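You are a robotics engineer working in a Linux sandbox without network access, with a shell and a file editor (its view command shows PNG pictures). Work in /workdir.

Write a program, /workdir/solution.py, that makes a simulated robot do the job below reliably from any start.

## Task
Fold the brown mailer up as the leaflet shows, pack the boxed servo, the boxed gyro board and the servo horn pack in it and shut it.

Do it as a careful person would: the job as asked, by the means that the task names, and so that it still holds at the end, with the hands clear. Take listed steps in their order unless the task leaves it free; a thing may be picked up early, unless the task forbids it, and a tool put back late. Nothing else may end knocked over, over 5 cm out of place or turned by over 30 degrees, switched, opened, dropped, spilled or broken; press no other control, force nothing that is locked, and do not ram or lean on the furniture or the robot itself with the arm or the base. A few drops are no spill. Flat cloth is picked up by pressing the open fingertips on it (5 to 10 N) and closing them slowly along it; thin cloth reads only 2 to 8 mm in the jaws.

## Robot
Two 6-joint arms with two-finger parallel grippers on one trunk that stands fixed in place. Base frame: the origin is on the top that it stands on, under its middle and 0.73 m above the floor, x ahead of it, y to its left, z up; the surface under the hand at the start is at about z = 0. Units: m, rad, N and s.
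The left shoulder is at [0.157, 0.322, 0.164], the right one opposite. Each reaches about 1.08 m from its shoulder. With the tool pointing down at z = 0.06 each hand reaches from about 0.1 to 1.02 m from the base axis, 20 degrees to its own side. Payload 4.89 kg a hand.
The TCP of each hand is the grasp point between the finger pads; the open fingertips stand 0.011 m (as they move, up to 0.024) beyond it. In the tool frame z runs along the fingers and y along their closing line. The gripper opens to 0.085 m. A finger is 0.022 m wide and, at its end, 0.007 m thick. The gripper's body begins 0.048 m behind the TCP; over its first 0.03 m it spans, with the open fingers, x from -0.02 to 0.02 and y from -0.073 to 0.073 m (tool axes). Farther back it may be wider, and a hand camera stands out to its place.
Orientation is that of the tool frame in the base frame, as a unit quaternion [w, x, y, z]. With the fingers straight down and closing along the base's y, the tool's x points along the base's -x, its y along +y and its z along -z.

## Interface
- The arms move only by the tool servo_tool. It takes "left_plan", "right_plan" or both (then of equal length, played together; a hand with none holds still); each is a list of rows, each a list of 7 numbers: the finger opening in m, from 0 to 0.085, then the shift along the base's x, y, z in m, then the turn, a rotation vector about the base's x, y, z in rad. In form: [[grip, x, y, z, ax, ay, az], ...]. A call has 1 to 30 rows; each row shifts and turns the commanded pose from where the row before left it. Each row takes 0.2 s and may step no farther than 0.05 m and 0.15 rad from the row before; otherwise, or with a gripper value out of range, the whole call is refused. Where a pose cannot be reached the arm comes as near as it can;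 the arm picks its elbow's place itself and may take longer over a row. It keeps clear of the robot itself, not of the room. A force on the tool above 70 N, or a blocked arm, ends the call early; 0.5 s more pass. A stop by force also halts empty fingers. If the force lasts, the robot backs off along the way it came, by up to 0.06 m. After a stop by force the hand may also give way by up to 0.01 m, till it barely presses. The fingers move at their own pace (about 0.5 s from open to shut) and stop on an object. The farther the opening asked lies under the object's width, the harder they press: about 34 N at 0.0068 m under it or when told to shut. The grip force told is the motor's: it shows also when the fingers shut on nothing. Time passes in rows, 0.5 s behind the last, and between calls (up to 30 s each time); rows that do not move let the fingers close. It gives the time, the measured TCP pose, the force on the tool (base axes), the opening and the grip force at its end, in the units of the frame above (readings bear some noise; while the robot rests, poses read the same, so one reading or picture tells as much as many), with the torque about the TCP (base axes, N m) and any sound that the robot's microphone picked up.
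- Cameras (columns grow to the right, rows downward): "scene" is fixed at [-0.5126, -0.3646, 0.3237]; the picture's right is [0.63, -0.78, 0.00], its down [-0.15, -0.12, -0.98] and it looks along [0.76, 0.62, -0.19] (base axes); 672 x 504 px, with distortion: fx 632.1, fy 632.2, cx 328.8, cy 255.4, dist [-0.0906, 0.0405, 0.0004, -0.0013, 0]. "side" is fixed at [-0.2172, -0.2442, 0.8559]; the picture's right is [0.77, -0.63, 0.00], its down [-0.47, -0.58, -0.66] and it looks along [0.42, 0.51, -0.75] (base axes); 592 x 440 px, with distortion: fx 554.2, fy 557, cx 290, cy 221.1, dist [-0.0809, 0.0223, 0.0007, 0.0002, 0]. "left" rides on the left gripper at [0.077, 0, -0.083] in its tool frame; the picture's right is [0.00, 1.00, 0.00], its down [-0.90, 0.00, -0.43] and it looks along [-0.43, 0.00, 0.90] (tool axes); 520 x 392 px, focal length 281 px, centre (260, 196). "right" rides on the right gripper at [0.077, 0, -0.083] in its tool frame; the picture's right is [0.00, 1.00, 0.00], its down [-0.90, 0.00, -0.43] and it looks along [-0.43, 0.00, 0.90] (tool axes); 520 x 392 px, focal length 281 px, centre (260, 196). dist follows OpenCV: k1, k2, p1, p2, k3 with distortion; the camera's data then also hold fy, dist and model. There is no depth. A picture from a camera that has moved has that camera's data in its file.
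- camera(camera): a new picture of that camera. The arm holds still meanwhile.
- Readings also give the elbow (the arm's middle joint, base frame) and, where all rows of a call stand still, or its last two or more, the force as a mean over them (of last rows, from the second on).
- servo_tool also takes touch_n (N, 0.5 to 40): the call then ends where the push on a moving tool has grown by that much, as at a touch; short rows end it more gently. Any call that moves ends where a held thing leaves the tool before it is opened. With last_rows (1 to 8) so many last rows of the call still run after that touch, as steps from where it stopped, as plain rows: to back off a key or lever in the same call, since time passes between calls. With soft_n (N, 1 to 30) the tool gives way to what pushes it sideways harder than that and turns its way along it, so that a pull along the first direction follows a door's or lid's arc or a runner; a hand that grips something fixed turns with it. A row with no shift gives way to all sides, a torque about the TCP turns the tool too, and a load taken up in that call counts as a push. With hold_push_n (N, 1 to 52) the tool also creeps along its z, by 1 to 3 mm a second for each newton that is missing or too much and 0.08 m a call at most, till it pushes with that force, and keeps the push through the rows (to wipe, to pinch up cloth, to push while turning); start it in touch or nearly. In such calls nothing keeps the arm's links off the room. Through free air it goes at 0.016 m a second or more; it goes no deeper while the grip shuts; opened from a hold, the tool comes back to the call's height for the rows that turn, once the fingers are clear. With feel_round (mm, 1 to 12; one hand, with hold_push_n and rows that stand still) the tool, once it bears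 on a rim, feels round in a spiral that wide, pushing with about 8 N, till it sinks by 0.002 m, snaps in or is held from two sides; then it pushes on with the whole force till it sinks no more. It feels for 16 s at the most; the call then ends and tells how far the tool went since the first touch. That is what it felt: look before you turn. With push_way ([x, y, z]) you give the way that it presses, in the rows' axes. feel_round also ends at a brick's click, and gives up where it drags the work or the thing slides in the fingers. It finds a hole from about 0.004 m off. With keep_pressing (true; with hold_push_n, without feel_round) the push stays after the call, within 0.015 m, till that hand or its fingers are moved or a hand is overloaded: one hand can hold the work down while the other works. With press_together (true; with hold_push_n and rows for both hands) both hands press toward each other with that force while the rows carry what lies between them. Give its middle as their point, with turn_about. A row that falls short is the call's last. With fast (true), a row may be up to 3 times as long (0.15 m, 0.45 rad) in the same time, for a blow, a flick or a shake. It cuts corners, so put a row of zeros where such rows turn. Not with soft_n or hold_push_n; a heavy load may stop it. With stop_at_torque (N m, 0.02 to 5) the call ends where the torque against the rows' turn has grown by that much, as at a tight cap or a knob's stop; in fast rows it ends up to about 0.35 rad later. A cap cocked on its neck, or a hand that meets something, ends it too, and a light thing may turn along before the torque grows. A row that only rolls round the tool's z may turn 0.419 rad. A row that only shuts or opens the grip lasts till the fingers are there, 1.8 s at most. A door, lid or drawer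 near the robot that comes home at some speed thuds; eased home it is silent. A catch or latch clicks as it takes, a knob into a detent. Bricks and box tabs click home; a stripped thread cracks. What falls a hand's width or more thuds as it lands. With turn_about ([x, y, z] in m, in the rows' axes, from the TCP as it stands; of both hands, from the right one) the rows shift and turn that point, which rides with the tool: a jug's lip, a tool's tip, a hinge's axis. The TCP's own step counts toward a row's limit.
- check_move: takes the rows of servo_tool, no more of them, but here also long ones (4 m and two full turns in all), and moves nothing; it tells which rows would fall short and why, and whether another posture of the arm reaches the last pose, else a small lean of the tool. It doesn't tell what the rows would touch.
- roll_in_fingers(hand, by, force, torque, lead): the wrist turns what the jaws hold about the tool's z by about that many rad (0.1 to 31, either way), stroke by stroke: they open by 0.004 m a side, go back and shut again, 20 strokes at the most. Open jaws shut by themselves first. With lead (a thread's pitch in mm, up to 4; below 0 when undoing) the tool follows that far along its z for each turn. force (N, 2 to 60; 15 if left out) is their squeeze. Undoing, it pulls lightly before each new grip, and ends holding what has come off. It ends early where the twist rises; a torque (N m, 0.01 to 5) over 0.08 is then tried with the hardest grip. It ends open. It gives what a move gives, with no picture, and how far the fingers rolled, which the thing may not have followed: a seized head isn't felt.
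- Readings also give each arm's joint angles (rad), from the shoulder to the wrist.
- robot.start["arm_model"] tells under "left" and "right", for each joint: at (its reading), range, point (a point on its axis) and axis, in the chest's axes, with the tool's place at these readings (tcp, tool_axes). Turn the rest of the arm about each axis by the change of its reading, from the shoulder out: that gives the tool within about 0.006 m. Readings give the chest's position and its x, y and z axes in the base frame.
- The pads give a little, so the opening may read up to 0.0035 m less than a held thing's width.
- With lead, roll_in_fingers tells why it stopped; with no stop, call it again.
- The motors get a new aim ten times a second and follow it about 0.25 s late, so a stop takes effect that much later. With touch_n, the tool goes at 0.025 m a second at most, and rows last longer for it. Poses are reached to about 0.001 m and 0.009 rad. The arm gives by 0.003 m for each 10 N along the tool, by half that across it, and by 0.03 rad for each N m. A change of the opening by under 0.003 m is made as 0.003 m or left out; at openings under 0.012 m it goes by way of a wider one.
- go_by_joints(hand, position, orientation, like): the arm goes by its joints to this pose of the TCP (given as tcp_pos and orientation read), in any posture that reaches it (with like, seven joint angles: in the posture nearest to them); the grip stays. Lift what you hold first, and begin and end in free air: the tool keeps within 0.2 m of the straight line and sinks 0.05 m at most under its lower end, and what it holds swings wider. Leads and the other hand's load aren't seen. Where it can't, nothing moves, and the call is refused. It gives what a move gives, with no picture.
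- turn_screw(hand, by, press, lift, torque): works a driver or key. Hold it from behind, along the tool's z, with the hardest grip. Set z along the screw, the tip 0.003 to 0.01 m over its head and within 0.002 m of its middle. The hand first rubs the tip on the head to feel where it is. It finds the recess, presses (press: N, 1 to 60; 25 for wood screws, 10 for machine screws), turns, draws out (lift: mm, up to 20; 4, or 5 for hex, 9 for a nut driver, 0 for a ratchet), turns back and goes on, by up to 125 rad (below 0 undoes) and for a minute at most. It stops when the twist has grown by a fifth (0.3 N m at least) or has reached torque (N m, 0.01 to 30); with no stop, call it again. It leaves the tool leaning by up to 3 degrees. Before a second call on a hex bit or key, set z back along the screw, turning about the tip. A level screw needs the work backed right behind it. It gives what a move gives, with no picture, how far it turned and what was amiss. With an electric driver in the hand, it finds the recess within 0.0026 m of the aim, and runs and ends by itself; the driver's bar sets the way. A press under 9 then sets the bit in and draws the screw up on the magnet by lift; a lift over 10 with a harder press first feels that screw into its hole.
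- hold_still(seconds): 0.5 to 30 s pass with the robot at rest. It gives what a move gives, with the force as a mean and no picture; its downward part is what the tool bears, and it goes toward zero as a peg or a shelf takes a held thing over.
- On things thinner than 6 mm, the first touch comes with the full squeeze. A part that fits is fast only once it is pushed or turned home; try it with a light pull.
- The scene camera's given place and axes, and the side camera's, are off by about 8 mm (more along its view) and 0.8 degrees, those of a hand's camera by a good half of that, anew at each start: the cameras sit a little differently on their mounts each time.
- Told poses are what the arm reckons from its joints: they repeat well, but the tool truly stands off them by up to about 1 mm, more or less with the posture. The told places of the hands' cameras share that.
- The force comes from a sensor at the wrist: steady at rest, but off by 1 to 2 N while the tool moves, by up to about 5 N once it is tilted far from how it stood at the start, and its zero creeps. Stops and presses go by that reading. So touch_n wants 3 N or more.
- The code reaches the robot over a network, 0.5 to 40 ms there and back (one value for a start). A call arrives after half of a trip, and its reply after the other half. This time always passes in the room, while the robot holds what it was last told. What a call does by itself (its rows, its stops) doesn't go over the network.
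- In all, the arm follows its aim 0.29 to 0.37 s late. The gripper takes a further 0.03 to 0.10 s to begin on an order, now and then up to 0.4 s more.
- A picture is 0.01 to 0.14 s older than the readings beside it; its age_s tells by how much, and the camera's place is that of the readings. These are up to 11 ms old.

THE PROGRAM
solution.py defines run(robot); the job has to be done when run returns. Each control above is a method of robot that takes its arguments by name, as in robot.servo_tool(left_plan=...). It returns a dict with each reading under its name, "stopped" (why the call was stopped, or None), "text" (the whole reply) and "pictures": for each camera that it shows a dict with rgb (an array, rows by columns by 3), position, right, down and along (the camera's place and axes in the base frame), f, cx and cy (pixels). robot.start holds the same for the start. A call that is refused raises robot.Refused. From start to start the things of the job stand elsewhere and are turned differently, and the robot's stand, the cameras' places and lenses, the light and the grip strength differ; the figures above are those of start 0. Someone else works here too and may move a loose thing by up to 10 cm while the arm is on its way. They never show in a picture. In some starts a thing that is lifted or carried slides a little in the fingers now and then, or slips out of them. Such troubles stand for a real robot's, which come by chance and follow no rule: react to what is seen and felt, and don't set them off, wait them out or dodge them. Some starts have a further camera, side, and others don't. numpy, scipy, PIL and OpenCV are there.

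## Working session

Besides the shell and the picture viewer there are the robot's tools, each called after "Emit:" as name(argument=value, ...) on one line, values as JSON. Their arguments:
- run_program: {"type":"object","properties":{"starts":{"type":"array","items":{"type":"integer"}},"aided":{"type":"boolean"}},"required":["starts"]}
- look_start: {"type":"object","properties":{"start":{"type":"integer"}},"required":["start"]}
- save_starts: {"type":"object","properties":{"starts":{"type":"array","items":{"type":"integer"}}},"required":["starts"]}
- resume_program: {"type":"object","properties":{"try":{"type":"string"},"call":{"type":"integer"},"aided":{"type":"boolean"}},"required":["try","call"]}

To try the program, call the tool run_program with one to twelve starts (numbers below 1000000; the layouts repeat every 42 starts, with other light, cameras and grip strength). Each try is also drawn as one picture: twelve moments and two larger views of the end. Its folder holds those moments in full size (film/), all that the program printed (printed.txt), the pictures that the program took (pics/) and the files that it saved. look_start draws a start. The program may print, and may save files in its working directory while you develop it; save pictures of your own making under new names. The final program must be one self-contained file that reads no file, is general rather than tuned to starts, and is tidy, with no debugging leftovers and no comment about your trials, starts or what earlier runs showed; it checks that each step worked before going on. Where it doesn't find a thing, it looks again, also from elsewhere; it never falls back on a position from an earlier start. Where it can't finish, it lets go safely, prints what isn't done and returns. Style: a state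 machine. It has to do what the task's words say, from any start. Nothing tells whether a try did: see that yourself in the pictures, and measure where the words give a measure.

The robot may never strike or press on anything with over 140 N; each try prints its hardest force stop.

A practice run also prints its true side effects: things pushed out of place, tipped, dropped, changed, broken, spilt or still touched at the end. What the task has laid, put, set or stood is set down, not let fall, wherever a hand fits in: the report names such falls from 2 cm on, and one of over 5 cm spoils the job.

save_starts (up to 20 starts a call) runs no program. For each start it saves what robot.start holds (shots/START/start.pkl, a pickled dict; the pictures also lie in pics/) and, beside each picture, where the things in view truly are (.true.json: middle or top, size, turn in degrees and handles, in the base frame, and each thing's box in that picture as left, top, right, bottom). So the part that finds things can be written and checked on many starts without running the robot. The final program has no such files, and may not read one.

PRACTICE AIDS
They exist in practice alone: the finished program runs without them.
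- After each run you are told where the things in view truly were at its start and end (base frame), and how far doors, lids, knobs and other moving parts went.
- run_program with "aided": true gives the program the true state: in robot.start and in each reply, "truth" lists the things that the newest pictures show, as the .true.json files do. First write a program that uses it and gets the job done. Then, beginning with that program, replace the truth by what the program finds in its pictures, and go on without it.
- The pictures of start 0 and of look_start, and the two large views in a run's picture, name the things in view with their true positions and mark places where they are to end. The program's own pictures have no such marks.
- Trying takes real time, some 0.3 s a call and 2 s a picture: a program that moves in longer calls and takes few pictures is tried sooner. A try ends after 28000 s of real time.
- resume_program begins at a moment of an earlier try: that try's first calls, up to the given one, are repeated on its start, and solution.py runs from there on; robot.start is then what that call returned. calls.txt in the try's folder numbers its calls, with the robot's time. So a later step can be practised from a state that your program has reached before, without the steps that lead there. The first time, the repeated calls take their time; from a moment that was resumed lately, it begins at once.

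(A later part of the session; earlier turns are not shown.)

Emit:
run_program(starts=[192,200,186,205,207,208], aided=true)

```text
start 192: the program ran to its end; ended at 627 s after 170 calls; force stops 0; side effects: none; picture: runs/069_start192/film.png
truly, at the start (base frame, m): brown mailer middle [0.04, 0.225, 0.002], turned -77.0 degrees; boxed servo middle [0.316, 0.412, 0.01], turned 167.0 degrees; brown mailer inside top [0.044, 0.226, 0.003], turned -77.0 degrees; boxed gyro board middle [0.25, 0.076, 0.009], turned -117.0 degrees; servo horn pack middle [0.217, -0.062, 0.009], turned 133.0 degrees; mailer leaflet middle [0.534, 0.141, 0.133], turned -81.0 degrees; brown mailer tuck flap middle [0.29, 0.283, 0.002], turned to -0.0 degrees (shut 90.0, open 0.0); brown mailer left lid wing middle [0.186, 0.367, 0.002], turned to 0.0 degrees (shut 90.0, open 0.0); light switch rocker middle [0.734, 0.45, 0.463], turned to 7.0 degrees (shut -7.0, open 7.0); brown mailer lid middle [0.21, 0.265, 0.002], turned to -0.0 degrees (shut 90.0, open 0.0); brown mailer right lid wing middle [0.234, 0.162, 0.002], turned to 0.0 degrees (shut 90.0, open 0.0); brown mailer left back ear middle [0.098, 0.356, 0.002], turned to 0.0 degrees (shut 90.0, open 0.0); brown mailer right back ear middle [0.151, 0.133, 0.002], turned to 0.0 degrees (shut 90.0, open 0.0); brown mailer back wall middle [0.126, 0.245, 0.002], turned to -0.0 degrees (shut 90.0, open 0.0)
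truly, at the end (base frame, m): brown mailer middle [0.04, 0.225, 0.002], turned -77.0 degrees; boxed servo middle [0.441, 0.52, 0.01], turned 167.0 degrees; brown mailer inside top [0.044, 0.226, 0.003], turned -77.0 degrees; boxed gyro board middle [0.261, 0.025, 0.019], turned -144.0 degrees; servo horn pack middle [0.217, -0.062, 0.009], turned 133.0 degrees; light switch rocker middle [0.734, 0.45, 0.463], turned to 7.0 degrees (shut -7.0, open 7.0)
truly, parts that move: brown mailer tuck flap turns from 90 (shut) to 0 (open) degrees: -0 at the start, -0 to -0 on the way, -0 at the end; brown mailer left lid wing turns from 90 (shut) to 0 (open) degrees: 0 at the start, 0 to 0 on the way, 0 at the end; light switch rocker turns from -7 (shut) to 7 (open) degrees: 7 at the start, 7 to 7 on the way, 7 at the end; brown mailer lid turns from 90 (shut) to 0 (open) degrees: -0 at the start, -0 to -0 on the way, -0 at the end; brown mailer right lid wing turns from 90 (shut) to 0 (open) degrees: 0 at the start, 0 to 0 on the way, 0 at the end; brown mailer left back ear turns from 90 (shut) to 0 (open) degrees: 0 at the start, 0 to 0 on the way, 0 at the end; brown mailer right back ear turns from 90 (shut) to 0 (open) degrees: 0 at the start, 0 to 0 on the way, 0 at the end; brown mailer back wall turns from 90 (shut) to 0 (open) degrees: -0 at the start, -0 to -0 on the way, -0 at the end
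  the boxed gyro board is not in the fingers
  the boxed gyro board is not in the fingers
  the boxed gyro board is not in the fingers
  the boxed gyro board is not in the fingers
  the boxed gyro board is not in the fingers
  the boxed gyro board is not in the fingers
  the boxed gyro board is not in the fingers
  the boxed gyro board is not in the fingers
== #168 t=618 cpu=361 02:08:31 The mailer is not finished: the step 'seek boxed gyro board' does not work. Done so far: nothing.
calls 170 t 626.8 cpu 361

start 200: the program ran to its end; ended at 2183 s after 724 calls; force stops 0; side effects: none; picture: runs/069_start200/film.png
truly, at the start (base frame, m): brown mailer middle [0.013, 0.213, 0.002], turned -81.0 degrees; boxed servo middle [0.261, 0.444, 0.01], turned -115.0 degrees; brown mailer inside top [0.017, 0.214, 0.003], turned -81.0 degrees; boxed gyro board middle [0.294, 0.072, 0.009], turned 2.0 degrees; servo horn pack middle [0.222, -0.069, 0.009], turned 97.0 degrees; mailer leaflet middle [0.461, 0.086, 0.133], turned -89.0 degrees; light switch rocker middle [0.684, 0.4, 0.463], turned to 7.0 degrees (shut -7.0, open 7.0); brown mailer tuck flap middle [0.267, 0.256, 0.002], turned to -0.0 degrees (shut 90.0, open 0.0); brown mailer right lid wing middle [0.203, 0.138, 0.002], turned to 0.0 degrees (shut 90.0, open 0.0); brown mailer left lid wing middle [0.168, 0.346, 0.002], turned to 0.0 degrees (shut 90.0, open 0.0)
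truly, at the end (base frame, m): brown mailer middle [0.241, -0.158, 0.002], turned 0.0 degrees; boxed servo middle [0.289, -0.156, 0.013], turned -90.0 degrees; brown mailer inside top [0.241, -0.154, 0.003], turned 0.0 degrees; boxed gyro board middle [0.19, -0.158, 0.012], turned -93.0 degrees; servo horn pack middle [0.238, -0.158, 0.012], turned -89.0 degrees; light switch rocker middle [0.684, 0.4, 0.463], turned to 7.0 degrees (shut -7.0, open 7.0)
truly, parts that move: light switch rocker turns from -7 (shut) to 7 (open) degrees: 7 at the start, 7 to 7 on the way, 7 at the end; brown mailer tuck flap turns from 90 (shut) to 0 (open) degrees: -0 at the start, -0 to 115.8 on the way, 88.1 at the end; brown mailer right lid wing turns from 90 (shut) to 0 (open) degrees: 0 at the start, 0 to 157 on the way, 91 at the end; brown mailer left lid wing turns from 90 (shut) to 0 (open) degrees: 0 at the start, 0 to 157.7 on the way, 93.1 at the end; brown mailer left inner wall turns from 90 (shut) to 0 (open) degrees: 0 at the start, -0.1 to 101.3 on the way, 88.9 at the end; brown mailer left wall top turns from 90 (shut) to 0 (open) degrees: 0 at the start, 0 to 92.1 on the way, 90.4 at the end; brown mailer right inner wall turns from 90 (shut) to 0 (open) degrees: 0 at the start, 0 to 110.2 on the way, 90.3 at the end; brown mailer right back ear turns from 90 (shut) to 0 (open) degrees: 0 at the start, -38.4 to 158.4 on the way, 89.5 at the end
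== #723 t=2178 cpu=247 02:40:28 The mailer is packed and shut.
calls 724 t 2182.7 cpu 247

start 186: the program ran to its end; ended at 1987 s after 684 calls; force stops 0; side effects: none; picture: runs/069_start186/film.png
truly, at the start (base frame, m): brown mailer middle [0.157, 0.222, 0.002], turned -115.0 degrees; boxed servo middle [0.348, 0.381, 0.01], turned -55.0 degrees; brown mailer inside top [0.16, 0.22, 0.003], turned -115.0 degrees; boxed gyro board middle [0.305, -0.027, 0.009], turned 45.0 degrees; servo horn pack middle [0.141, -0.185, 0.009], turned 119.0 degrees; mailer leaflet middle [0.561, 0.214, 0.133], turned -73.0 degrees; brown mailer tuck flap middle [0.389, 0.112, 0.002], turned to -0.0 degrees (shut 90.0, open 0.0); brown mailer lid middle [0.314, 0.147, 0.002], turned to -0.0 degrees (shut 90.0, open 0.0); brown mailer right lid wing middle [0.27, 0.052, 0.002], turned to 0.0 degrees (shut 90.0, open 0.0); brown mailer left lid wing middle [0.36, 0.242, 0.002], turned to 0.0 degrees (shut 90.0, open 0.0); brown mailer back wall middle [0.236, 0.184, 0.002], turned to -0.0 degrees (shut 90.0, open 0.0); brown mailer right back ear middle [0.186, 0.081, 0.002], turned to 0.0 degrees (shut 90.0, open 0.0); light switch rocker middle [0.734, 0.35, 0.463], turned to 7.0 degrees (shut -7.0, open 7.0); brown mailer left back ear middle [0.284, 0.288, 0.002], turned to 0.0 degrees (shut 90.0, open 0.0)
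truly, at the end (base frame, m): brown mailer middle [0.361, -0.001, 0.002], turned -75.0 degrees; boxed servo middle [0.37, -0.05, 0.013], turned 14.0 degrees; brown mailer inside top [0.365, 0.0, 0.003], turned -75.0 degrees; boxed gyro board middle [0.345, 0.046, 0.012], turned -168.0 degrees; light switch rocker middle [0.734, 0.35, 0.463], turned to 7.0 degrees (shut -7.0, open 7.0)
truly, parts that move: brown mailer tuck flap turns from 90 (shut) to 0 (open) degrees: -0 at the start, -0.1 to 114.8 on the way, 88.1 at the end; brown mailer lid turns from 90 (shut) to 0 (open) degrees: -0 at the start, -8 to 91.5 on the way, 91.5 at the end; brown mailer right lid wing turns from 90 (shut) to 0 (open) degrees: 0 at the start, 0 to 166.2 on the way, 89.6 at the end; brown mailer left lid wing turns from 90 (shut) to 0 (open) degrees: 0 at the start, 0 to 157.7 on the way, 93.1 at the end; brown mailer back wall turns from 90 (shut) to 0 (open) degrees: -0 at the start, -0.1 to 151.2 on the way, 90.9 at the end; brown mailer right back ear turns from 90 (shut) to 0 (open) degrees: 0 at the start, -39.1 to 155.3 on the way, 89.5 at the end; light switch rocker turns from -7 (shut) to 7 (open) degrees: 7 at the start, 7 to 7 on the way, 7 at the end; brown mailer left back ear turns from 90 (shut) to 0 (open) degrees: 0 at the start, -39.1 to 155 on the way, 89.5 at the end
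  the servo horn pack lies out of this grasp's reach
== #683 t=1982 cpu=189 02:38:04 The mailer is packed and shut.
calls 684 t 1986.6 cpu 189

start 205: the program ran to its end; ended at 1774 s after 599 calls; force stops 0; side effects: none; picture: runs/069_start205/film.png
truly, at the start (base frame, m): brown mailer middle [0.063, 0.172, 0.002], turned -56.0 degrees; boxed servo middle [0.293, 0.45, 0.01], turned 106.0 degrees; brown mailer inside top [0.066, 0.174, 0.003], turned -56.0 degrees; boxed gyro board middle [0.215, -0.103, 0.009], turned -170.0 degrees; servo horn pack middle [0.314, -0.202, 0.009], turned -139.0 degrees; mailer leaflet middle [0.543, 0.169, 0.133], turned -92.0 degrees; brown mailer tuck flap middle [0.277, 0.314, 0.002], turned to -0.0 degrees (shut 90.0, open 0.0); light switch rocker middle [0.734, 0.35, 0.463], turned to 7.0 degrees (shut -7.0, open 7.0); brown mailer right lid wing middle [0.267, 0.181, 0.002], turned to 0.0 degrees (shut 90.0, open 0.0); brown mailer right back ear middle [0.198, 0.124, 0.002], turned to 0.0 degrees (shut 90.0, open 0.0); brown mailer right inner wall middle [0.17, 0.01, 0.002], turned to 0.0 degrees (shut 90.0, open 0.0); brown mailer lid middle [0.208, 0.268, 0.002], turned to -0.0 degrees (shut 90.0, open 0.0); brown mailer left lid wing middle [0.15, 0.356, 0.002], turned to 0.0 degrees (shut 90.0, open 0.0); brown mailer right wall top middle [0.151, 0.039, 0.002], turned to 0.0 degrees (shut 90.0, open 0.0); brown mailer right outer wall middle [0.132, 0.068, 0.002], turned to -0.0 degrees (shut 90.0, open 0.0)
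truly, at the end (base frame, m): brown mailer middle [0.281, -0.039, 0.002], turned 120.0 degrees; boxed servo middle [0.257, 0.005, 0.013], turned 30.0 degrees; brown mailer inside top [0.278, -0.041, 0.003], turned 120.0 degrees; boxed gyro board middle [0.309, -0.082, 0.012], turned -152.0 degrees; servo horn pack middle [0.284, -0.039, 0.012], turned -150.0 degrees; light switch rocker middle [0.734, 0.35, 0.463], turned to 7.0 degrees (shut -7.0, open 7.0)
truly, parts that move: brown mailer tuck flap turns from 90 (shut) to 0 (open) degrees: -0 at the start, -0 to 115.8 on the way, 88.1 at the end; light switch rocker turns from -7 (shut) to 7 (open) degrees: 7 at the start, 7 to 7 on the way, 7 at the end; brown mailer right lid wing turns from 90 (shut) to 0 (open) degrees: 0 at the start, 0 to 156.7 on the way, 92.1 at the end; brown mailer right back ear turns from 90 (shut) to 0 (open) degrees: 0 at the start, -40.8 to 156.9 on the way, 89.5 at the end; brown mailer right inner wall turns from 90 (shut) to 0 (open) degrees: 0 at the start, 0 to 109.8 on the way, 90.3 at the end; brown mailer lid turns from 90 (shut) to 0 (open) degrees: -0 at the start, -9.9 to 91.5 on the way, 91.4 at the end; brown mailer left lid wing turns from 90 (shut) to 0 (open) degrees: 0 at the start, 0 to 156.1 on the way, 91.8 at the end; brown mailer right wall top turns from 90 (shut) to 0 (open) degrees: 0 at the start, 0 to 90.6 on the way, 89 at the end
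== #598 t=1768 cpu=203 02:34:12 The mailer is packed and shut.
calls 599 t 1773.7 cpu 203

start 207: the program ran to its end; ended at 1755 s after 601 calls; force stops 0; side effects: none; picture: runs/069_start207/film.png
truly, at the start (base frame, m): brown mailer middle [0.114, 0.148, 0.002], turned -92.0 degrees; boxed servo middle [0.375, 0.307, 0.01], turned -5.0 degrees; brown mailer inside top [0.118, 0.148, 0.003], turned -92.0 degrees; boxed gyro board middle [0.267, -0.064, 0.009], turned -20.0 degrees; servo horn pack middle [0.122, -0.136, 0.009], turned -86.0 degrees; mailer leaflet middle [0.558, 0.18, 0.133], turned -83.0 degrees; brown mailer tuck flap middle [0.372, 0.139, 0.002], turned to -0.0 degrees (shut 90.0, open 0.0); brown mailer right lid wing middle [0.286, 0.037, 0.002], turned to 0.0 degrees (shut 90.0, open 0.0); brown mailer lid middle [0.289, 0.142, 0.002], turned to -0.0 degrees (shut 90.0, open 0.0); light switch rocker middle [0.734, 0.35, 0.463], turned to 7.0 degrees (shut -7.0, open 7.0); brown mailer right back ear middle [0.197, 0.03, 0.002], turned to 0.0 degrees (shut 90.0, open 0.0); brown mailer left lid wing middle [0.293, 0.247, 0.002], turned to 0.0 degrees (shut 90.0, open 0.0); brown mailer back wall middle [0.203, 0.145, 0.002], turned to -0.0 degrees (shut 90.0, open 0.0); brown mailer left back ear middle [0.205, 0.26, 0.002], turned to 0.0 degrees (shut 90.0, open 0.0); door lever middle [0.772, 0.761, 0.291], turned to -0.0 degrees (shut 0.0, open 40.0); brown mailer right outer wall middle [0.11, 0.023, 0.002], turned to -0.0 degrees (shut 90.0, open 0.0)
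truly, at the end (base frame, m): brown mailer middle [0.36, -0.04, 0.002], turned -106.0 degrees; boxed servo middle [0.344, -0.085, 0.013], turned -16.0 degrees; brown mailer inside top [0.364, -0.041, 0.003], turned -106.0 degrees; boxed gyro board middle [0.374, 0.01, 0.012], turned 161.0 degrees; servo horn pack middle [0.359, -0.036, 0.012], turned -15.0 degrees; light switch rocker middle [0.734, 0.35, 0.463], turned to 7.0 degrees (shut -7.0, open 7.0)
truly, parts that move: brown mailer tuck flap turns from 90 (shut) to 0 (open) degrees: -0 at the start, -0 to 117.5 on the way, 88.1 at the end; brown mailer right lid wing turns from 90 (shut) to 0 (open) degrees: 0 at the start, 0 to 156.9 on the way, 92.4 at the end; brown mailer lid turns from 90 (shut) to 0 (open) degrees: -0 at the start, -11.3 to 91.5 on the way, 91.5 at the end; light switch rocker turns from -7 (shut) to 7 (open) degrees: 7 at the start, 7 to 7 on the way, 7 at the end; brown mailer right back ear turns from 90 (shut) to 0 (open) degrees: 0 at the start, -42.7 to 156.2 on the way, 89.5 at the end; brown mailer left lid wing turns from 90 (shut) to 0 (open) degrees: 0 at the start, 0 to 157.8 on the way, 93.2 at the end; brown mailer back wall turns from 90 (shut) to 0 (open) degrees: -0 at the start, -0.1 to 152.1 on the way, 90.9 at the end; brown mailer left back ear turns from 90 (shut) to 0 (open) degrees: 0 at the start, -42.7 to 156 on the way, 89.5 at the end
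== #600 t=1749 cpu=163 02:32:46 The mailer is packed and shut.
calls 601 t 1754.6 cpu 163

start 208: the program ran to its end; ended at 2114 s after 656 calls; force stops 0; side effects: none; picture: runs/069_start208/film.png
truly, at the start (base frame, m): brown mailer middle [0.108, 0.224, 0.002], turned -99.0 degrees; boxed servo middle [0.279, 0.401, 0.01], turned 111.0 degrees; brown mailer inside top [0.112, 0.223, 0.003], turned -99.0 degrees; boxed gyro board middle [0.203, -0.077, 0.009], turned 148.0 degrees; servo horn pack middle [0.406, -0.06, 0.009], turned 91.0 degrees; mailer leaflet middle [0.566, 0.074, 0.133], turned -97.0 degrees; brown mailer tuck flap middle [0.362, 0.182, 0.002], turned to -0.0 degrees (shut 90.0, open 0.0); brown mailer right lid wing middle [0.263, 0.092, 0.002], turned to 0.0 degrees (shut 90.0, open 0.0); brown mailer lid middle [0.28, 0.196, 0.002], turned to -0.0 degrees (shut 90.0, open 0.0); brown mailer left lid wing middle [0.297, 0.3, 0.002], turned to 0.0 degrees (shut 90.0, open 0.0); brown mailer left back ear middle [0.212, 0.323, 0.002], turned to 0.0 degrees (shut 90.0, open 0.0); brown mailer left inner wall middle [0.139, 0.415, 0.002], turned to 0.0 degrees (shut 90.0, open 0.0); brown mailer right back ear middle [0.175, 0.096, 0.002], turned to 0.0 degrees (shut 90.0, open 0.0); brown mailer left wall top middle [0.133, 0.382, 0.002], turned to 0.0 degrees (shut 90.0, open 0.0); light switch rocker middle [0.734, 0.35, 0.463], turned to 7.0 degrees (shut -7.0, open 7.0); brown mailer back wall middle [0.195, 0.21, 0.002], turned to -0.0 degrees (shut 90.0, open 0.0)
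truly, at the end (base frame, m): brown mailer middle [0.281, -0.041, 0.002], turned -91.0 degrees; boxed servo middle [0.278, -0.088, 0.013], turned -1.0 degrees; brown mailer inside top [0.285, -0.041, 0.003], turned -91.0 degrees; boxed gyro board middle [0.268, 0.2, 0.027], turned 171.0 degrees; servo horn pack middle [0.518, -0.6, 0.009], turned 90.0 degrees; light switch rocker middle [0.734, 0.35, 0.463], turned to 7.0 degrees (shut -7.0, open 7.0); brown mailer tuck flap middle [0.338, -0.042, 0.202], turned to 0.8 degrees (shut 90.0, open 0.0)
truly, parts that move: brown mailer tuck flap turns from 90 (shut) to 0 (open) degrees: -0 at the start, -0.1 to 4.1 on the way, 0.8 at the end; brown mailer right lid wing turns from 90 (shut) to 0 (open) degrees: 0 at the start, 0 to 0.1 on the way, 0 at the end; brown mailer lid turns from 90 (shut) to 0 (open) degrees: -0 at the start, -0.4 to 13.1 on the way, 0.2 at the end; brown mailer left lid wing turns from 90 (shut) to 0 (open) degrees: 0 at the start, -8.6 to 0.8 on the way, 0.6 at the end; brown mailer left back ear turns from 90 (shut) to 0 (open) degrees: 0 at the start, -38.1 to 156.3 on the way, 89.5 at the end; brown mailer left inner wall turns from 90 (shut) to 0 (open) degrees: 0 at the start, 0 to 108.8 on the way, 86.6 at the end; brown mailer right back ear turns from 90 (shut) to 0 (open) degrees: 0 at the start, -38.1 to 155.2 on the way, 89.5 at the end; brown mailer left wall top turns from 90 (shut) to 0 (open) degrees: 0 at the start, 0 to 94.2 on the way, 92.8 at the end
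  the boxed servo has slipped out
  the right hand felt nothing under it
  the left hand felt nothing under it
  the left hand felt nothing under it
  the boxed gyro board has slipped out
  the boxed gyro board has been moved
  the boxed gyro board lies out of this grasp's reach
  the boxed gyro board has been moved
== #655 t=2107 cpu=418 02:39:51 The mailer is not finished: the step 'pack boxed gyro board' does not work. Done so far: back, boxed servo, left wall,
calls 656 t 2114.4 cpu 418
```

```bash
cd /workdir; head -40 runs/069_start192/out.txt | cut -c1-220; echo ......; grep -n "pack boxed gyro" runs/069_start208/out.txt | head -1; sed -n '/pack boxed gyro/,$p' runs/069_start208/out.txt | cut -c1-200 | head -60
```

```text
== #0 t=0 cpu=0 01:54:55 search
    survey (0.040,0.225,283.0) err 1.9,0.0,0.3  
    table [-0.06 -0.92  0.66  0.62] obstacles 5650 [-0.14 -0.26  0.    0.7   0.37  0.27] {' pack': (1, 2), 'board': (1, 0), 'servo': (1, -1)}
== #40 t=75 cpu=15 01:56:20 place_blank
  the boxed gyro board is not in the fingers
== #44 t=114 cpu=86 01:58:39 recover
    look 0.91/626 (0.040,0.225,283.0) err 1.4,-0.9,0.3  
== #51 t=129 cpu=88 01:58:50 seek boxed gyro board
== #53 t=134 cpu=88 01:58:54 place_blank
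    parked servo (0.440,0.520,346.3) #65
  the boxed gyro board is not in the fingers
== #70 t=212 cpu=119 02:00:12 recover
    look 0.91/630 (0.040,0.225,283.0) err 1.4,-0.9,0.3  
== #77 t=227 cpu=121 02:00:24 seek boxed gyro board
== #79 t=232 cpu=121 02:00:29 place_blank
  the boxed gyro board is not in the fingers
== #83 t=265 cpu=147 02:01:14 recover
    look 0.93/632 (0.040,0.225,283.0) err 1.3,-0.8,0.3  
== #90 t=280 cpu=149 02:01:25 seek boxed gyro board
== #92 t=284 cpu=149 02:01:29 place_blank
  the boxed gyro board is not in the fingers
== #96 t=321 cpu=179 02:02:20 recover
    look 0.92/628 (0.040,0.225,283.0) err 1.3,-0.7,0.3  
== #103 t=336 cpu=180 02:02:34 seek boxed gyro board
== #105 t=340 cpu=180 02:02:38 place_blank
  the boxed gyro board is not in the fingers
== #109 t=377 cpu=220 02:03:46 recover
    look 0.93/631 (0.040,0.225,283.0) err 1.3,-0.7,0.3  
== #116 t=392 cpu=222 02:03:58 seek boxed gyro board
== #118 t=397 cpu=222 02:04:02 place_blank
  the boxed gyro board is not in the fingers
== #122 t=434 cpu=259 02:04:57 recover
    look 0.92/639 (0.040,0.225,283.0) err 1.4,-0.7,0.3  
== #129 t=449 cpu=260 02:05:10 seek boxed gyro board
== #131 t=454 cpu=261 02:05:14 place_blank
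  the boxed gyro board is not in the fingers
== #135 t=490 cpu=290 02:06:04 recover
    look 0.92/633 (0.040,0.225,283.0) err 1.4,-0.4,0.3  
== #142 t=506 cpu=292 02:06:16 seek boxed gyro board
== #144 t=511 cpu=293 02:06:20 place_blank
......
104:== #531 t=1711 cpu=362 02:33:11 pack boxed gyro board
== #531 t=1711 cpu=362 02:33:11 pack boxed gyro board
    fit r0 hold None room 14 #531
    #539 t=1740.2 ['heard: thud', 'stopped in row 11 (right hand): the held thing left the tool; the commanded pose is now the measured one']
  the boxed gyro board has slipped out
== #539 t=1740 cpu=364 02:33:47 recover
    look 0.96/564 (0.281,-0.041,269.0) err 0.3,0.7,0.3  back=90(89)
== #547 t=1764 cpu=370 02:34:18 seek boxed gyro board
== #550 t=1778 cpu=370 02:34:32 pack boxed gyro board
    fit r0 hold None room 14 #550
  the boxed gyro board has been moved
== #558 t=1803 cpu=372 02:34:58 recover
    look 0.94/602 (0.281,-0.041,269.0) err 0.2,-0.5,0.4  back=90(89)
== #565 t=1823 cpu=378 02:35:25 pack boxed gyro board
    fit r0 hold None room 14 #565
  the boxed gyro board lies out of this grasp's reach
== #568 t=1841 cpu=380 02:35:43 recover
    look 0.96/620 (0.281,-0.041,269.0) err -0.1,0.1,0.6  back=90(89)
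== #577 t=1869 cpu=386 02:36:14 pack boxed gyro board
    fit l0 hold None room 14 #577
  the boxed gyro board has been moved
== #582 t=1886 cpu=386 02:36:28 recover
    look 0.95/634 (0.281,-0.041,269.0) err 0.1,-0.5,0.4  back=90(89)
== #589 t=1906 cpu=392 02:36:51 pack boxed gyro board
    fit r0 hold None room 14 #589
  the boxed gyro board lies out of this grasp's reach
== #592 t=1923 cpu=393 02:37:04 recover
    look 0.96/641 (0.281,-0.041,269.0) err -0.3,0.1,0.5  back=90(89)
== #600 t=1946 cpu=398 02:37:28 pack boxed gyro board
    fit l0 hold None room 14 #600
  the boxed gyro board has been moved
== #604 t=1958 cpu=399 02:37:37 recover
    look 0.96/614 (0.281,-0.041,269.0) err 0.3,-0.3,0.4  back=90(89)
== #611 t=1979 cpu=403 02:37:59 pack boxed gyro board
    fit r0 hold None room 14 #611
  the boxed gyro board lies out of this grasp's reach
== #614 t=1994 cpu=404 02:38:10 recover
    look 0.94/632 (0.281,-0.041,269.0) err -0.5,0.1,0.5  back=90(89)
== #622 t=2017 cpu=407 02:38:33 pack boxed gyro board
    fit l0 hold None room 14 #622
  the boxed gyro board has been moved
== #626 t=2027 cpu=408 02:38:42 recover
    look 0.94/654 (0.281,-0.041,269.0) err -0.6,0.1,0.5  back=90(89)
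== #632 t=2041 cpu=411 02:38:57 pack boxed gyro board
    fit r0 hold None room 14 #632
  the boxed gyro board lies out of this grasp's reach
== #636 t=2058 cpu=412 02:39:09 recover
    look 0.95/640 (0.281,-0.041,269.0) err -0.4,-0.1,0.5  back=90(89)
== #644 t=2080 cpu=415 02:39:28 pack boxed gyro board
    fit l0 hold None room 14 #644
  the boxed gyro board has been moved
== #648 t=2090 cpu=415 02:39:37 recover
    look 0.97/589 (0.281,-0.041,269.0) err 0.0,0.9,0.5  back=90(89)
== #655 t=2107 cpu=418 02:39:51 The mailer is not finished: the step 'pack boxed gyro board' does not work. Done so far: back, boxed servo, left wall, right wall.
calls 656 t 2114.4 cpu 418
```

```bash
cd /workdir && sed -n 232,253p parts/p1_geometry.py; sed -n 362,390p parts/p3_strokes.py; cat parts/p7_find.py | sed -n '/^def part_/,$p' | head -150; grep -n "^def \|^class " parts/p7_find.py parts/p4_fit.py parts/p6_room.py
```

```text
# ---------------------------------------------------------------- the boxed parts

# Each part's size in mm, its range of hues in degrees (warm is 0, green 90), and the strength that tells it from card.
PARTS = {
    "servo horn pack": ((50, 36, 17), (33, 66), 0.95),
    "boxed gyro board": ((54, 38, 17), (70, 135), 0.25),
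    "boxed servo": ((58, 42, 20), (150, 220), 0.25),
}
BOX_CORNERS = np.array([(x, y, z) for x in np.linspace(-0.5, 0.5, 5) for y in np.linspace(-0.5, 0.5, 4) for z in (0.0, 1.0)])


class Part(Placed):
    """A boxed part that lies with its length along its own X."""

    def __init__(self, name, centre, yaw):
        super().__init__(centre, yaw)
        self.name = name

    def cloud(self):
        return self.world(BOX_CORNERS * PARTS[self.name][0])
            stroke.add("fold", *key_at(lid + ahead, flap, "flap", FLAP_Y + radius, lean + ahead, TUCK_GAP, TUCK_GAP / 2 + edge))
        for lid, lean, opening in ((69, 16, 0.04), (72, 0, 0.044), (80, 0, 0.044), (88, 0, 0.044)):
            stroke.add("shut", *key_at(lid, 180 - lid, "lid", FLAP_Y - 30, lean, opening, -opening / 2))
        place, axes = stroke.parts["fold"][0][0]
        stroke.come((place + [0, 0.008, 0.008], axes), TUCK_GAP, (0, 15, 40))
        stroke.leave(stroke.parts["shut"][-1], 70 * UP)
        strokes.append(stroke)
    return strokes


def grasp_stroke(name, camera, lean, toward):
    """Takes a part between the fingers or sets it down, in the part's own frame."""
    span = PARTS[name][0][1 - round(camera / 90) % 2] * MM
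    stroke = Stroke({}, (), span=span, lean=lean)
    high = GRIP_HEIGHT * MM + FINGER_WIDTH / 2 * np.sin(lean * DEG)
    stroke.come(tip_pose(high * UP, tool(camera, lean, toward), span), span + 0.024, 85 * UP, 30 * UP)
    return stroke


def packing_grasps(name):
    return [grasp_stroke(name, camera, PACKING_LEAN, camera) for camera in (0, 180)]


@lru_cache(maxsize=None)
def any_grasps(name):
    return [grasp_stroke(name, camera + askew, lean, camera + askew + back) for askew in (0, 14, -14) for lean in (0, 12, 22, 33, 45)
            for camera in (0, 180, 90, 270) for back in ((0, 180) if lean else (0,))]


parts/p7_find.py:5:def rim_of(outline, step):
parts/p7_find.py:16:def crease_numbers():
parts/p7_find.py:27:def panel_map():
parts/p7_find.py:35:def lineage(name):
parts/p7_find.py:52:class Model:
parts/p7_find.py:115:def profiles(image, edges, reach):
parts/p7_find.py:122:def outline_strength(picture, edges, reach):
parts/p7_find.py:128:def inner_strength(picture, edges, reach):
parts/p7_find.py:135:def match(strength, edges, reach):
parts/p7_find.py:153:class Mounts:
parts/p7_find.py:165:def edge_misses(picture, model, edges):
parts/p7_find.py:176:def fold_spread(folds, name):
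parts/p7_find.py:187:def fit_mailer(pictures, mailer, mounts, reaches=(14, 8, 4, 2.5)):
parts/p7_find.py:220:def support(pictures, mailer):
parts/p7_find.py:232:def search_mailer(pictures, mailer, spread, turns):
parts/p7_find.py:254:def fold_choices(name):
parts/p7_find.py:266:def measure_mailer(pictures, guesses, mounts, doubtful):
parts/p4_fit.py:9:def upstanding(cloud):
parts/p4_fit.py:14:def card_tree(folds, without):
parts/p4_fit.py:18:def card_room(mailer, folds, shape, without=()):
parts/p4_fit.py:24:def shared_room(mailer, hold, holder, worker, least):
parts/p4_fit.py:35:def low_balls(shape, height):
parts/p4_fit.py:39:class Operation:
parts/p4_fit.py:55:def footprint(frame, fit, card=np.zeros((0, 3))):
parts/p4_fit.py:72:class Scene:
parts/p6_room.py:12:def table_grey(pictures):
parts/p6_room.py:25:def table_bounds(pictures, mailer):
parts/p6_room.py:48:def texture(picture):
parts/p6_room.py:52:def standing_points(first, second):
parts/p6_room.py:74:def obstacle_cloud(points):
parts/p6_room.py:93:def part_colour(picture, name):
parts/p6_room.py:100:def lies_within(pictures, name, mailer):
parts/p6_room.py:110:def find_parts(picture, name):
```

```bash
cd /workdir && sed -n 88,135p parts/p6_room.py; cat parts/p8_eyes.py; sed -n 66,296p parts/p4_fit.py
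```

```text
BEARINGS = np.array([heading(angle)[:2] for angle in np.arange(24) * np.pi / 12])
INSIDE = lifted(list(itertools.product(range(-81, 82, 3), range(-51, 52, 3))), 20.0)


def part_colour(picture, name):
    """How strongly each pixel has this part's colour."""
    first_hue, last_hue = PARTS[name][1]
    strength, hue = cv2.cartToPolar(picture.warm, 3 * picture.green, angleInDegrees=True)
    return strength * ((hue > first_hue) & (hue < last_hue) & (picture.shade.max(2) > np.log(20)))


def lies_within(pictures, name, mailer):
    """Whether a patch of the part's colour shows on the mailer's floor."""
    spots, model, areas = mailer.world(INSIDE), Model(mailer), [0.0]
    for picture in pictures:
        pixels = picture.project(spots)
        coloured = sample(cv2.medianBlur(part_colour(picture, name), 3), pixels) > PARTS[name][2]
        areas.append(9.0 * (coloured & picture.shows(pixels) & model.exposed(picture.eye, spots)).sum())
    return max(areas) > 200


def find_parts(picture, name):
    """Every patch of this part's colour that has its shape, as (misfit in metres, part)."""
    size, strength = PARTS[name][0], part_colour(picture, name)
    count, labels = cv2.connectedComponents(np.uint8(strength > 0.17))
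    scale = picture.focal / picture.eye[2]
    areas = np.bincount(labels[strength > 0.45], minlength=count) / scale ** 2
    found = []
    for label in np.flatnonzero((areas > 0.0002) & (areas < 0.008)):
        pixels = picture.pixels[labels == label]
        if picture.shows(pixels).mean() < 0.6 or pixels.min() < 2 or np.any(pixels > picture.pixels[-3, -3]):
            continue
        extent = (pixels @ BEARINGS.T).max(0)

        def misses(values):
            corners = picture.project(Part(name, values[:2], values[2]).cloud())
            return np.append((corners @ BEARINGS.T).max(0) + values[3] - extent, 2 * values[3])

        middle = picture.ground(pixels.mean(0), size[2] * MM)
        fit = min((least_squares(misses, [*middle[:2], yaw, 0.0], x_scale=[0.01, 0.01, 0.3, 3]) for yaw in (0, 0.8, 1.6, 2.4)),
                  key=lambda result: result.cost)
        far = np.linalg.norm(middle - picture.eye)
        found.append((np.sqrt(np.mean(fit.fun ** 2)) * far / picture.focal, Part(name, fit.x[:2], fit.x[2])))
    return found


# ---------------------------------------------------------------- looking

SURVEY = {"right": [(0.24, -0.62), (0.22, -0.2), (0.48, -0.05)], "left": [(0.24, 0.5), (0.48, 0.33), (0.22, 0.12)]}
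SURVEY_HEIGHT, CLEAR_HEIGHT = 0.58, 0.35
FROM_ABOVE = [(0, 0), (9, 0), (9, 90), (9, 180), (9, 270)]
FROM_AROUND = [(25, bearing) for bearing in range(0, 360, 45)]
PATCH = lifted(list(itertools.product(np.linspace(-1, 1, 7), repeat=2)), 0.0)
BEHIND_SHOULDERS = {hand: foot_of(hand) + [-0.18, 0, 0.14] + PATCH * [0.05, 0.2, 0] for hand in HANDS}
# Until the table has been seen, the arms keep clear of these places.
UNSEEN = np.array([(x, y, 0.28) for x in np.arange(-0.3, 0.7, 0.04) for y in np.arange(-0.9, 0.9, 0.04) if not -0.2 < x < 0.42]
                  + [(-0.125, y, 0.16) for y in np.arange(-0.7, 0.7, 0.02)])
PART_MISFIT = 0.006
GOOD_FIT, FAIR_FIT = 0.72, 0.5


def from_aside(mailer, *bearings):
    return [(35, mailer.yaw / DEG + bearing + extra) for bearing in bearings for extra in (-20, 0, 20)]


class Eyes:
    """Takes pictures with the hands' cameras and chooses where from."""

    def __init__(self, arms):
        self.arms = arms
        self.mounts = Mounts()
        self.greys = {}

    def take(self, hand):
        data = self.arms.robot.camera(camera=hand)["pictures"][hand]
        picture = Picture(hand, data, np.vstack([self.arms.body(name).whole for name in HANDS] + [POLE]))
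        self.mounts.fix([picture])
        if hand in self.greys:
            picture.balance(self.greys[hand])
        return picture

    def best_view(self, neighbours, points, distance, slants, cloud):
        """(share of the points in sight, hand, pose) of the best view by one of the hands, each beside its neighbour."""
        target = (points.min(0) + points.max(0)) / 2
        best = (-np.inf, 0.0, None, None)
        for hand, neighbour in neighbours.items():
            opening = self.arms.opening(hand)
            space = Surroundings(hand, opening, neighbour, cloud, 0.03)
            for pose in view_poses(target, distance, slants):
                joints = solve_joints(hand, pose)
                if joints is None:
                    continue
                shapes = np.vstack([Body(hand, joints, opening).whole, neighbour.whole, POLE])
                share = in_view(camera_pose(pose), points, shapes).mean()
                score = share - 0.1 * np.linalg.norm((joints - self.arms.joints(hand)) * JOINT_WEIGHT)
                if score > best[0] and space.room(joints) > 0.005:
                    best = score, share, hand, pose
        return best[1:]

    def settle_colours(self, pictures):
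        self.greys = {hand: table_grey([picture for picture in pictures if picture.hand == hand]) for hand in HANDS}
        for picture in pictures:
            picture.balance(self.greys[picture.hand])

    def measure(self, pictures, belief, doubtful=()):
        """The mailer as the pictures show it, or None; a good fit also tells how the cameras sit."""
        finding = measure_mailer(pictures, [belief], self.mounts, doubtful)
        if finding.agreement < GOOD_FIT:
            self.mounts.fix(pictures)
            guesses = [belief, search_mailer(pictures, belief, 0.12, range(-30, 31, 5))]
            finding = measure_mailer(pictures, guesses, self.mounts, [*doubtful, *loose_folds(belief.folds)])
        if finding.agreement > GOOD_FIT:
            self.mounts = finding.mounts
        self.mounts.fix(pictures)
        return finding.mailer if finding.agreement > FAIR_FIT else None

    def find_blank(self, pictures):
        """The flat mailer in pictures of the whole table, or None."""
        spots = np.vstack([picture.ground(picture.pixels[::4, ::4])[(picture.card[::4, ::4] > 0.8) & (picture.clear[::4, ::4] > 0)]
                           for picture in pictures])
        spots = thinned(spots[(np.abs(spots[:, 0] - 0.25) < 0.3) & (np.abs(spots[:, 1]) < 0.9)], 0.01)
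        for _ in range(3):
            if len(spots) < 100:
                break
            crowds = cKDTree(spots).query_ball_point(spots, 0.16, return_length=True)
            blank = self.measure(pictures, search_mailer(pictures, Mailer(spots[crowds.argmax()], 0), 0.14, range(0, 360, 6)))
            if blank:
                return blank
            spots = spots[np.linalg.norm(spots - spots[crowds.argmax()], axis=1) > 0.2]
        return None


def best_part(pictures, name, scene, near=None):
    """The best sighting of a part on the table in the pictures, or None."""
    found = [(misfit + (0.01 * np.linalg.norm(part.centre - near.centre) if near else 0), part)
             for picture in pictures for misfit, part in find_parts(picture, name)
             if misfit < PART_MISFIT and scene.inset(part.centre) > -0.01]
    if not found:
        return None
    part = min(found, key=lambda sighting: sighting[0])[1]
    return Part(name, part.centre, near.yaw + wrap(2 * (part.yaw - near.yaw)) / 2) if near else part
FLAT_CARD = thinned(card_dots({}), 12.0)
STATION_STEP = np.array([0.04, 0.04, 15 * DEG])
BETWEEN_ARMS = (0.27, -0.05)
CARRY_WEIGHT = np.array([1.0, 1.0, 0.25])


class Scene:
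    """The table, what stands on it, the mailer, the parts that are not packed and the postures found useless."""

    def __init__(self, bounds, obstacles, mailer):
        self.low, self.high = bounds
        self.obstacles, self.things = obstacles, cKDTree(obstacles)
        self.mailer = mailer
        self.parts = {}
        self.barred = []

    def cloud(self, without=None):
        parts = [part.cloud() for name, part in self.parts.items() if name != without]
        return np.vstack([self.obstacles, self.mailer.cloud(), *parts])

    def inset(self, points):
        """How far all the points lie within the table's rim."""
        flat = np.atleast_2d(points)[:, :2]
        return min((flat - self.low).min(initial=1.0), (self.high - flat).min(initial=1.0))

    def card_gaps(self, mailer, card, lasting):
        """The room of the card's points beyond the margins to keep; where they last, the shoulders must swing past."""
        card, lasting = mailer.world(card), mailer.world(lasting)
        raised, tall = upstanding(card), np.vstack([lasting[lasting[:, 2] > 0.09], FAR_AWAY])
        return {"base on the table": self.inset(mailer.world(BASE_CORNERS)),
                "card to things": min(0.05, self.things.query(card, distance_upper_bound=0.05)[0].min()) - 0.018,
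                "card to pole": (cdist(raised, POLE[:, :3]) - POLE[:, 3]).min() - 0.015,
                "card to feet": cdist(raised[:, :2], FEET).min() - 0.095,
                "card to shoulders": (cdist(tall, SWINGING[:, :3]) - SWINGING[:, 3]).min() - 0.015}

    def best_rest(self, hand, bodies):
        """(room, number) of the posture in which an arm best waits while the other one goes through these bodies."""
        rooms = []
        for waiting in RESTING[hand]:
            rooms.append(min(AMPLE_ROOM, clearance(self.things, waiting.swept) - 0.012,
                             *(value for body in bodies for value in body.gaps_to(waiting).values())))
            if rooms[-1] == AMPLE_ROOM:
                break
        return max(rooms), int(np.argmax(rooms))

    def bodies_along(self, frame, hand, stroke, things, least):
        """The arm's smallest room along a stroke and its (body, folds) there, or no bodies if that is under least."""
        chain = []
        for pose, opening, folds in stroke.samples:
            joints = solve_joints(hand, frame.place(pose))
            if joints is None or (chain and np.abs(joints - chain[-1][0]).max() > 0.9):
                return -1.0, []
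            chain.append((joints, opening, folds))
        if any(name == hand and np.linalg.norm((chain[0][0] - joints) * JOINT_WEIGHT) < 0.05 for name, joints in self.barred):
            return -1.0, []
        room, bodies = AMPLE_ROOM, []
        for joints, opening, folds in chain:
            body = Body(hand, joints, opening)
            room = min(room, *body.gaps().values(), clearance(things, body.swept) - 0.012,
                       card_room(frame, folds, body.arm) - 0.012, self.inset(low_balls(body.hand, 0.008)))
            if room < least:
                return -1.0, []
            bodies.append((body, folds))
        return room, bodies

    def fit_arms(self, frame, operation, least, enough=AMPLE_ROOM, things=None):
        """The hand, stroke and hold with the most room, or None; the first with enough room ends the search."""
        best, things = None, things or self.things
        for hand in sorted(operation.hands, key=lambda name: np.linalg.norm(frame.centre - foot_of(name))):
            holders = {}
            for stroke in operation.strokes:
                own, worker = self.bodies_along(frame, hand, stroke, things, least)
                for hold in (operation.holds or [None]) if worker else ():
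                    rest = 0
                    if hold is None:
                        room, rest = self.best_rest(other(hand), [body for body, _ in worker[:0:-2] + worker[:1]])
                    else:
                        if hold not in holders:
                            holders[hold] = self.bodies_along(frame, other(hand), hold, things, least)
                        room, bodies = holders[hold]
                        if min(room, own) >= least:
                            room = min(room, shared_room(frame, hold, bodies[-1][0], worker, least))
                    if min(room, own) >= least:
                        best = Fit(min(room, own), hand, stroke, hold, rest)
                        least = best.room + 0.002
                        if least > enough:
                            return best
        return best

    def fit(self, mailer, operation, least=LEAST_ROOM, enough=AMPLE_ROOM):
        if min(self.card_gaps(mailer, operation.card, operation.result).values()) < least - STATION_ROOM:
            return None
        return self.fit_arms(mailer, operation, least, enough)

    def fit_grasp(self, part, strokes, hands=HANDS):
        things = cKDTree(upstanding(self.cloud(without=part.name)), balanced_tree=False, compact_nodes=False)
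        return self.fit_arms(part, Operation(strokes, hands=hands), LEAST_ROOM, things=things)

    def stations(self, operations, near, leeway):
        """Distinct places of the mailer that suit all operations: near ones and those with leeway first."""
        @lru_cache(maxsize=None)
        def suits(cell):
            return all(self.fit(mailer_at(cell), operation, STATION_ROOM, STATION_ROOM) for operation in operations)

        def mailer_at(cell):
            x, y, yaw = cell * STATION_STEP
            return Mailer((x, y), yaw, self.mailer.folds)

        cells = itertools.product(range(4, 14), range(-12, 11), range(24))
        queue = sorted((near.apart(mailer_at(cell)), False, cell) for cell in cells)
        given = []
        while queue:
            cost, proven, cell = heapq.heappop(queue)
            if any(mailer_at(cell).apart(station) < 0.07 for station in given):
                continue
            if proven:
                given.append(mailer_at(cell))
                yield given[-1]
            elif suits(cell):
                failing = sum(not suits(tuple(cell + way)) for way in np.vstack([np.eye(3, dtype=int), -np.eye(3, dtype=int)]))
                heapq.heappush(queue, (cost + leeway * failing, True, cell))

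    def beset_by(self, parts):
        """The same scene with these parts as fixed obstacles."""
        scene = Scene((self.low, self.high), np.vstack([self.obstacles, *(part.cloud() for part in parts)]), self.mailer)
        scene.barred = self.barred
        return scene

    def plan_move(self, operations, parts, least_way):
        """A carry to a place well away from the parts that suits the first operation and, if it can be, the later ones."""
        spots = np.vstack([FAR_AWAY, *(part.cloud() for part in parts)])[:, :2]
        for count in range(len(operations), 0, -1) or [0]:
            stations = (station for station in self.stations([Operation(carrying_strokes(self.mailer.folds)), *operations[:count]], self.mailer, 0.012)
                        if station.apart(self.mailer) >= least_way and cdist(station.cloud()[:, :2], spots).min() > 0.06)
            for station in itertools.islice(stations, 6):
                if plan := self.plan_carry(self.mailer, station):
                    return plan
        return None

    def plan_carry(self, mailer, station):
        """A fit for the pinch by which the mailer can be slid to the station, and its places on the way; or None."""
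        folds = mailer.folds
        card = thinned(card_dots(folds), 12.0)
        turning = wrap(station.yaw - mailer.yaw)
        start = np.array([*mailer.centre[:2], mailer.yaw])
        grips = []
        for stroke, hand in itertools.product(carrying_strokes(folds), HANDS):
            ends = [self.bodies_along(place, hand, stroke, self.things, LEAST_ROOM)[1] for place in (mailer, station)]
            if all(ends):
                room, rest = self.best_rest(other(hand), [body for end in ends for body, _ in end])
                if room >= LEAST_ROOM:
                    grips.append(Fit(room, hand, stroke, None, rest))

        def gaps(state):
            trial = Mailer(state[:2], state[2], folds)
            joints = solve_joints(fit.hand, trial.place(fit.stroke.parts["hold"][0][0]))
            if joints is None:
                return {"reach": -1.0}
            body = Body(fit.hand, joints, CARD * MM)
            return {**self.card_gaps(trial, card, card), **body.gaps(), **body.gaps_to(RESTING[other(fit.hand)][fit.rest]),
                    "things": clearance(self.things, body.swept) - 0.012, "card": card_room(trial, folds, body.arm) - 0.012}

        for rounds in (0, 250):
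            for way in (turning, turning - 2 * np.pi * np.sign(turning)):
                goal = np.array([*station.centre[:2], mailer.yaw + way])
                low, high = np.minimum(start, goal) - [0.1, 0.15, 0.5], np.maximum(start, goal) + [0.1, 0.15, 0.5]
                for fit in grips if abs(way) < 4.2 else ():
                    path = plan_path(gaps, start, goal, CARRY_WEIGHT, low, high, rounds)
                    if path:
                        return fit, [Mailer(state[:2], state[2], folds)
                                     for a, b in zip(path, path[1:]) for state in line(a, b, CARRY_WEIGHT, 0.02)[1:]]
        return None

    def plan_pushes(self, station, suits, tries=2500):
        """Pushes that slide the flat blank to a place near the station that suits: each a (fit, its places); or None."""
        allowed = {name: min(0.0, value - 0.002) for name, value in self.card_gaps(self.mailer, FLAT_CARD, FLAT_CARD).items()}
        queue, order, seen = [], itertools.count(), set()

        @lru_cache(maxsize=None)
        def touching(blank, spot, inward):
            return [(hand, style) for style in PUSH_STYLES for hand in HANDS
                    if self.bodies_along(blank, hand, pushing(spot, inward, style), self.things, 0.002)[1]]

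        def branch(blank, plan):
            for (spot, inward), veer, length in itertools.product(PUSH_SPOTS, (0, -20, 20), (30, 70, 120)):
                end = slid(blank, spot, inward + veer, length)
                cost = 0.035 * len(plan) + 0.0003 * abs(veer) + end.apart(station)
                heapq.heappush(queue, (cost, next(order), blank, plan, end, (spot, inward, veer, length)))

        branch(self.mailer, [])
        while queue and tries:
            _, _, blank, plan, end, (spot, inward, veer, length) = heapq.heappop(queue)
            cell = tuple(np.round([*end.centre[:2] / 0.02, end.yaw / 0.12]))
            if cell in seen:
                continue
            tries -= 1
            places = [slid(blank, spot, inward + veer, way) for way in steps(0, length, 25)[1:]]
            if any(value < allowed[name] for place in places for name, value in self.card_gaps(place, FLAT_CARD, FLAT_CARD).items()):
                continue
            fits = (self.fit_arms(blank, Operation([pushing(spot, inward, style, veer, length)], hands=(hand,)), 0.002)
                    for hand, style in touching(blank, spot, inward))
            fit = next(filter(None, fits), None)
            if fit:
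                seen.add(cell)
                plan = plan + [(fit, [blank, *places])]
                if end.apart(station) < 0.03 and suits(end):
                    return plan
                branch(end, plan)
        return None

    def free_place(self, part, hand, stroke, busy):
        """A place out of the busy ones and far from the work where this grasp can set a part down, and its fit; or None."""
        taken = cKDTree(np.vstack([busy, self.cloud(without=part.name), POLE[:4, :3]])[:, :2])
        spots = [np.array([x, y]) for x in np.arange(0.16, 0.56, 0.04) for y in np.arange(-0.72, 0.7, 0.04)]
        spots = [spot for spot in spots if self.inset(spot) > 0.06 and taken.query(spot)[0] > 0.085]
        spots.sort(key=lambda spot: 0.25 * np.linalg.norm(spot - part.centre[:2]) - min(0.6, np.linalg.norm(spot - (0.25, -0.05))))
        for spot, angle in itertools.product(spots, (0, 45, -45, 90, -90, 135, -135, 180)):
            place = Part(part.name, spot, part.yaw + angle * DEG)
            fit = self.fit_grasp(place, [stroke], (hand,))
            if fit and self.fit_grasp(place, packing_grasps(part.name), (hand,)):
                return place, fit
        return None

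    def plan_parking(self, part, busy):
        """A grasp of a part, a free place for it and the fit there; or None."""
        for hand in sorted(HANDS, key=lambda name: np.linalg.norm(part.centre - foot_of(name))):
            grasp = self.fit_grasp(part, any_grasps(part.name), (hand,))
            parking = grasp and self.free_place(part, hand, grasp.stroke, busy)
            if parking:
                return grasp, *parking
        return None
```

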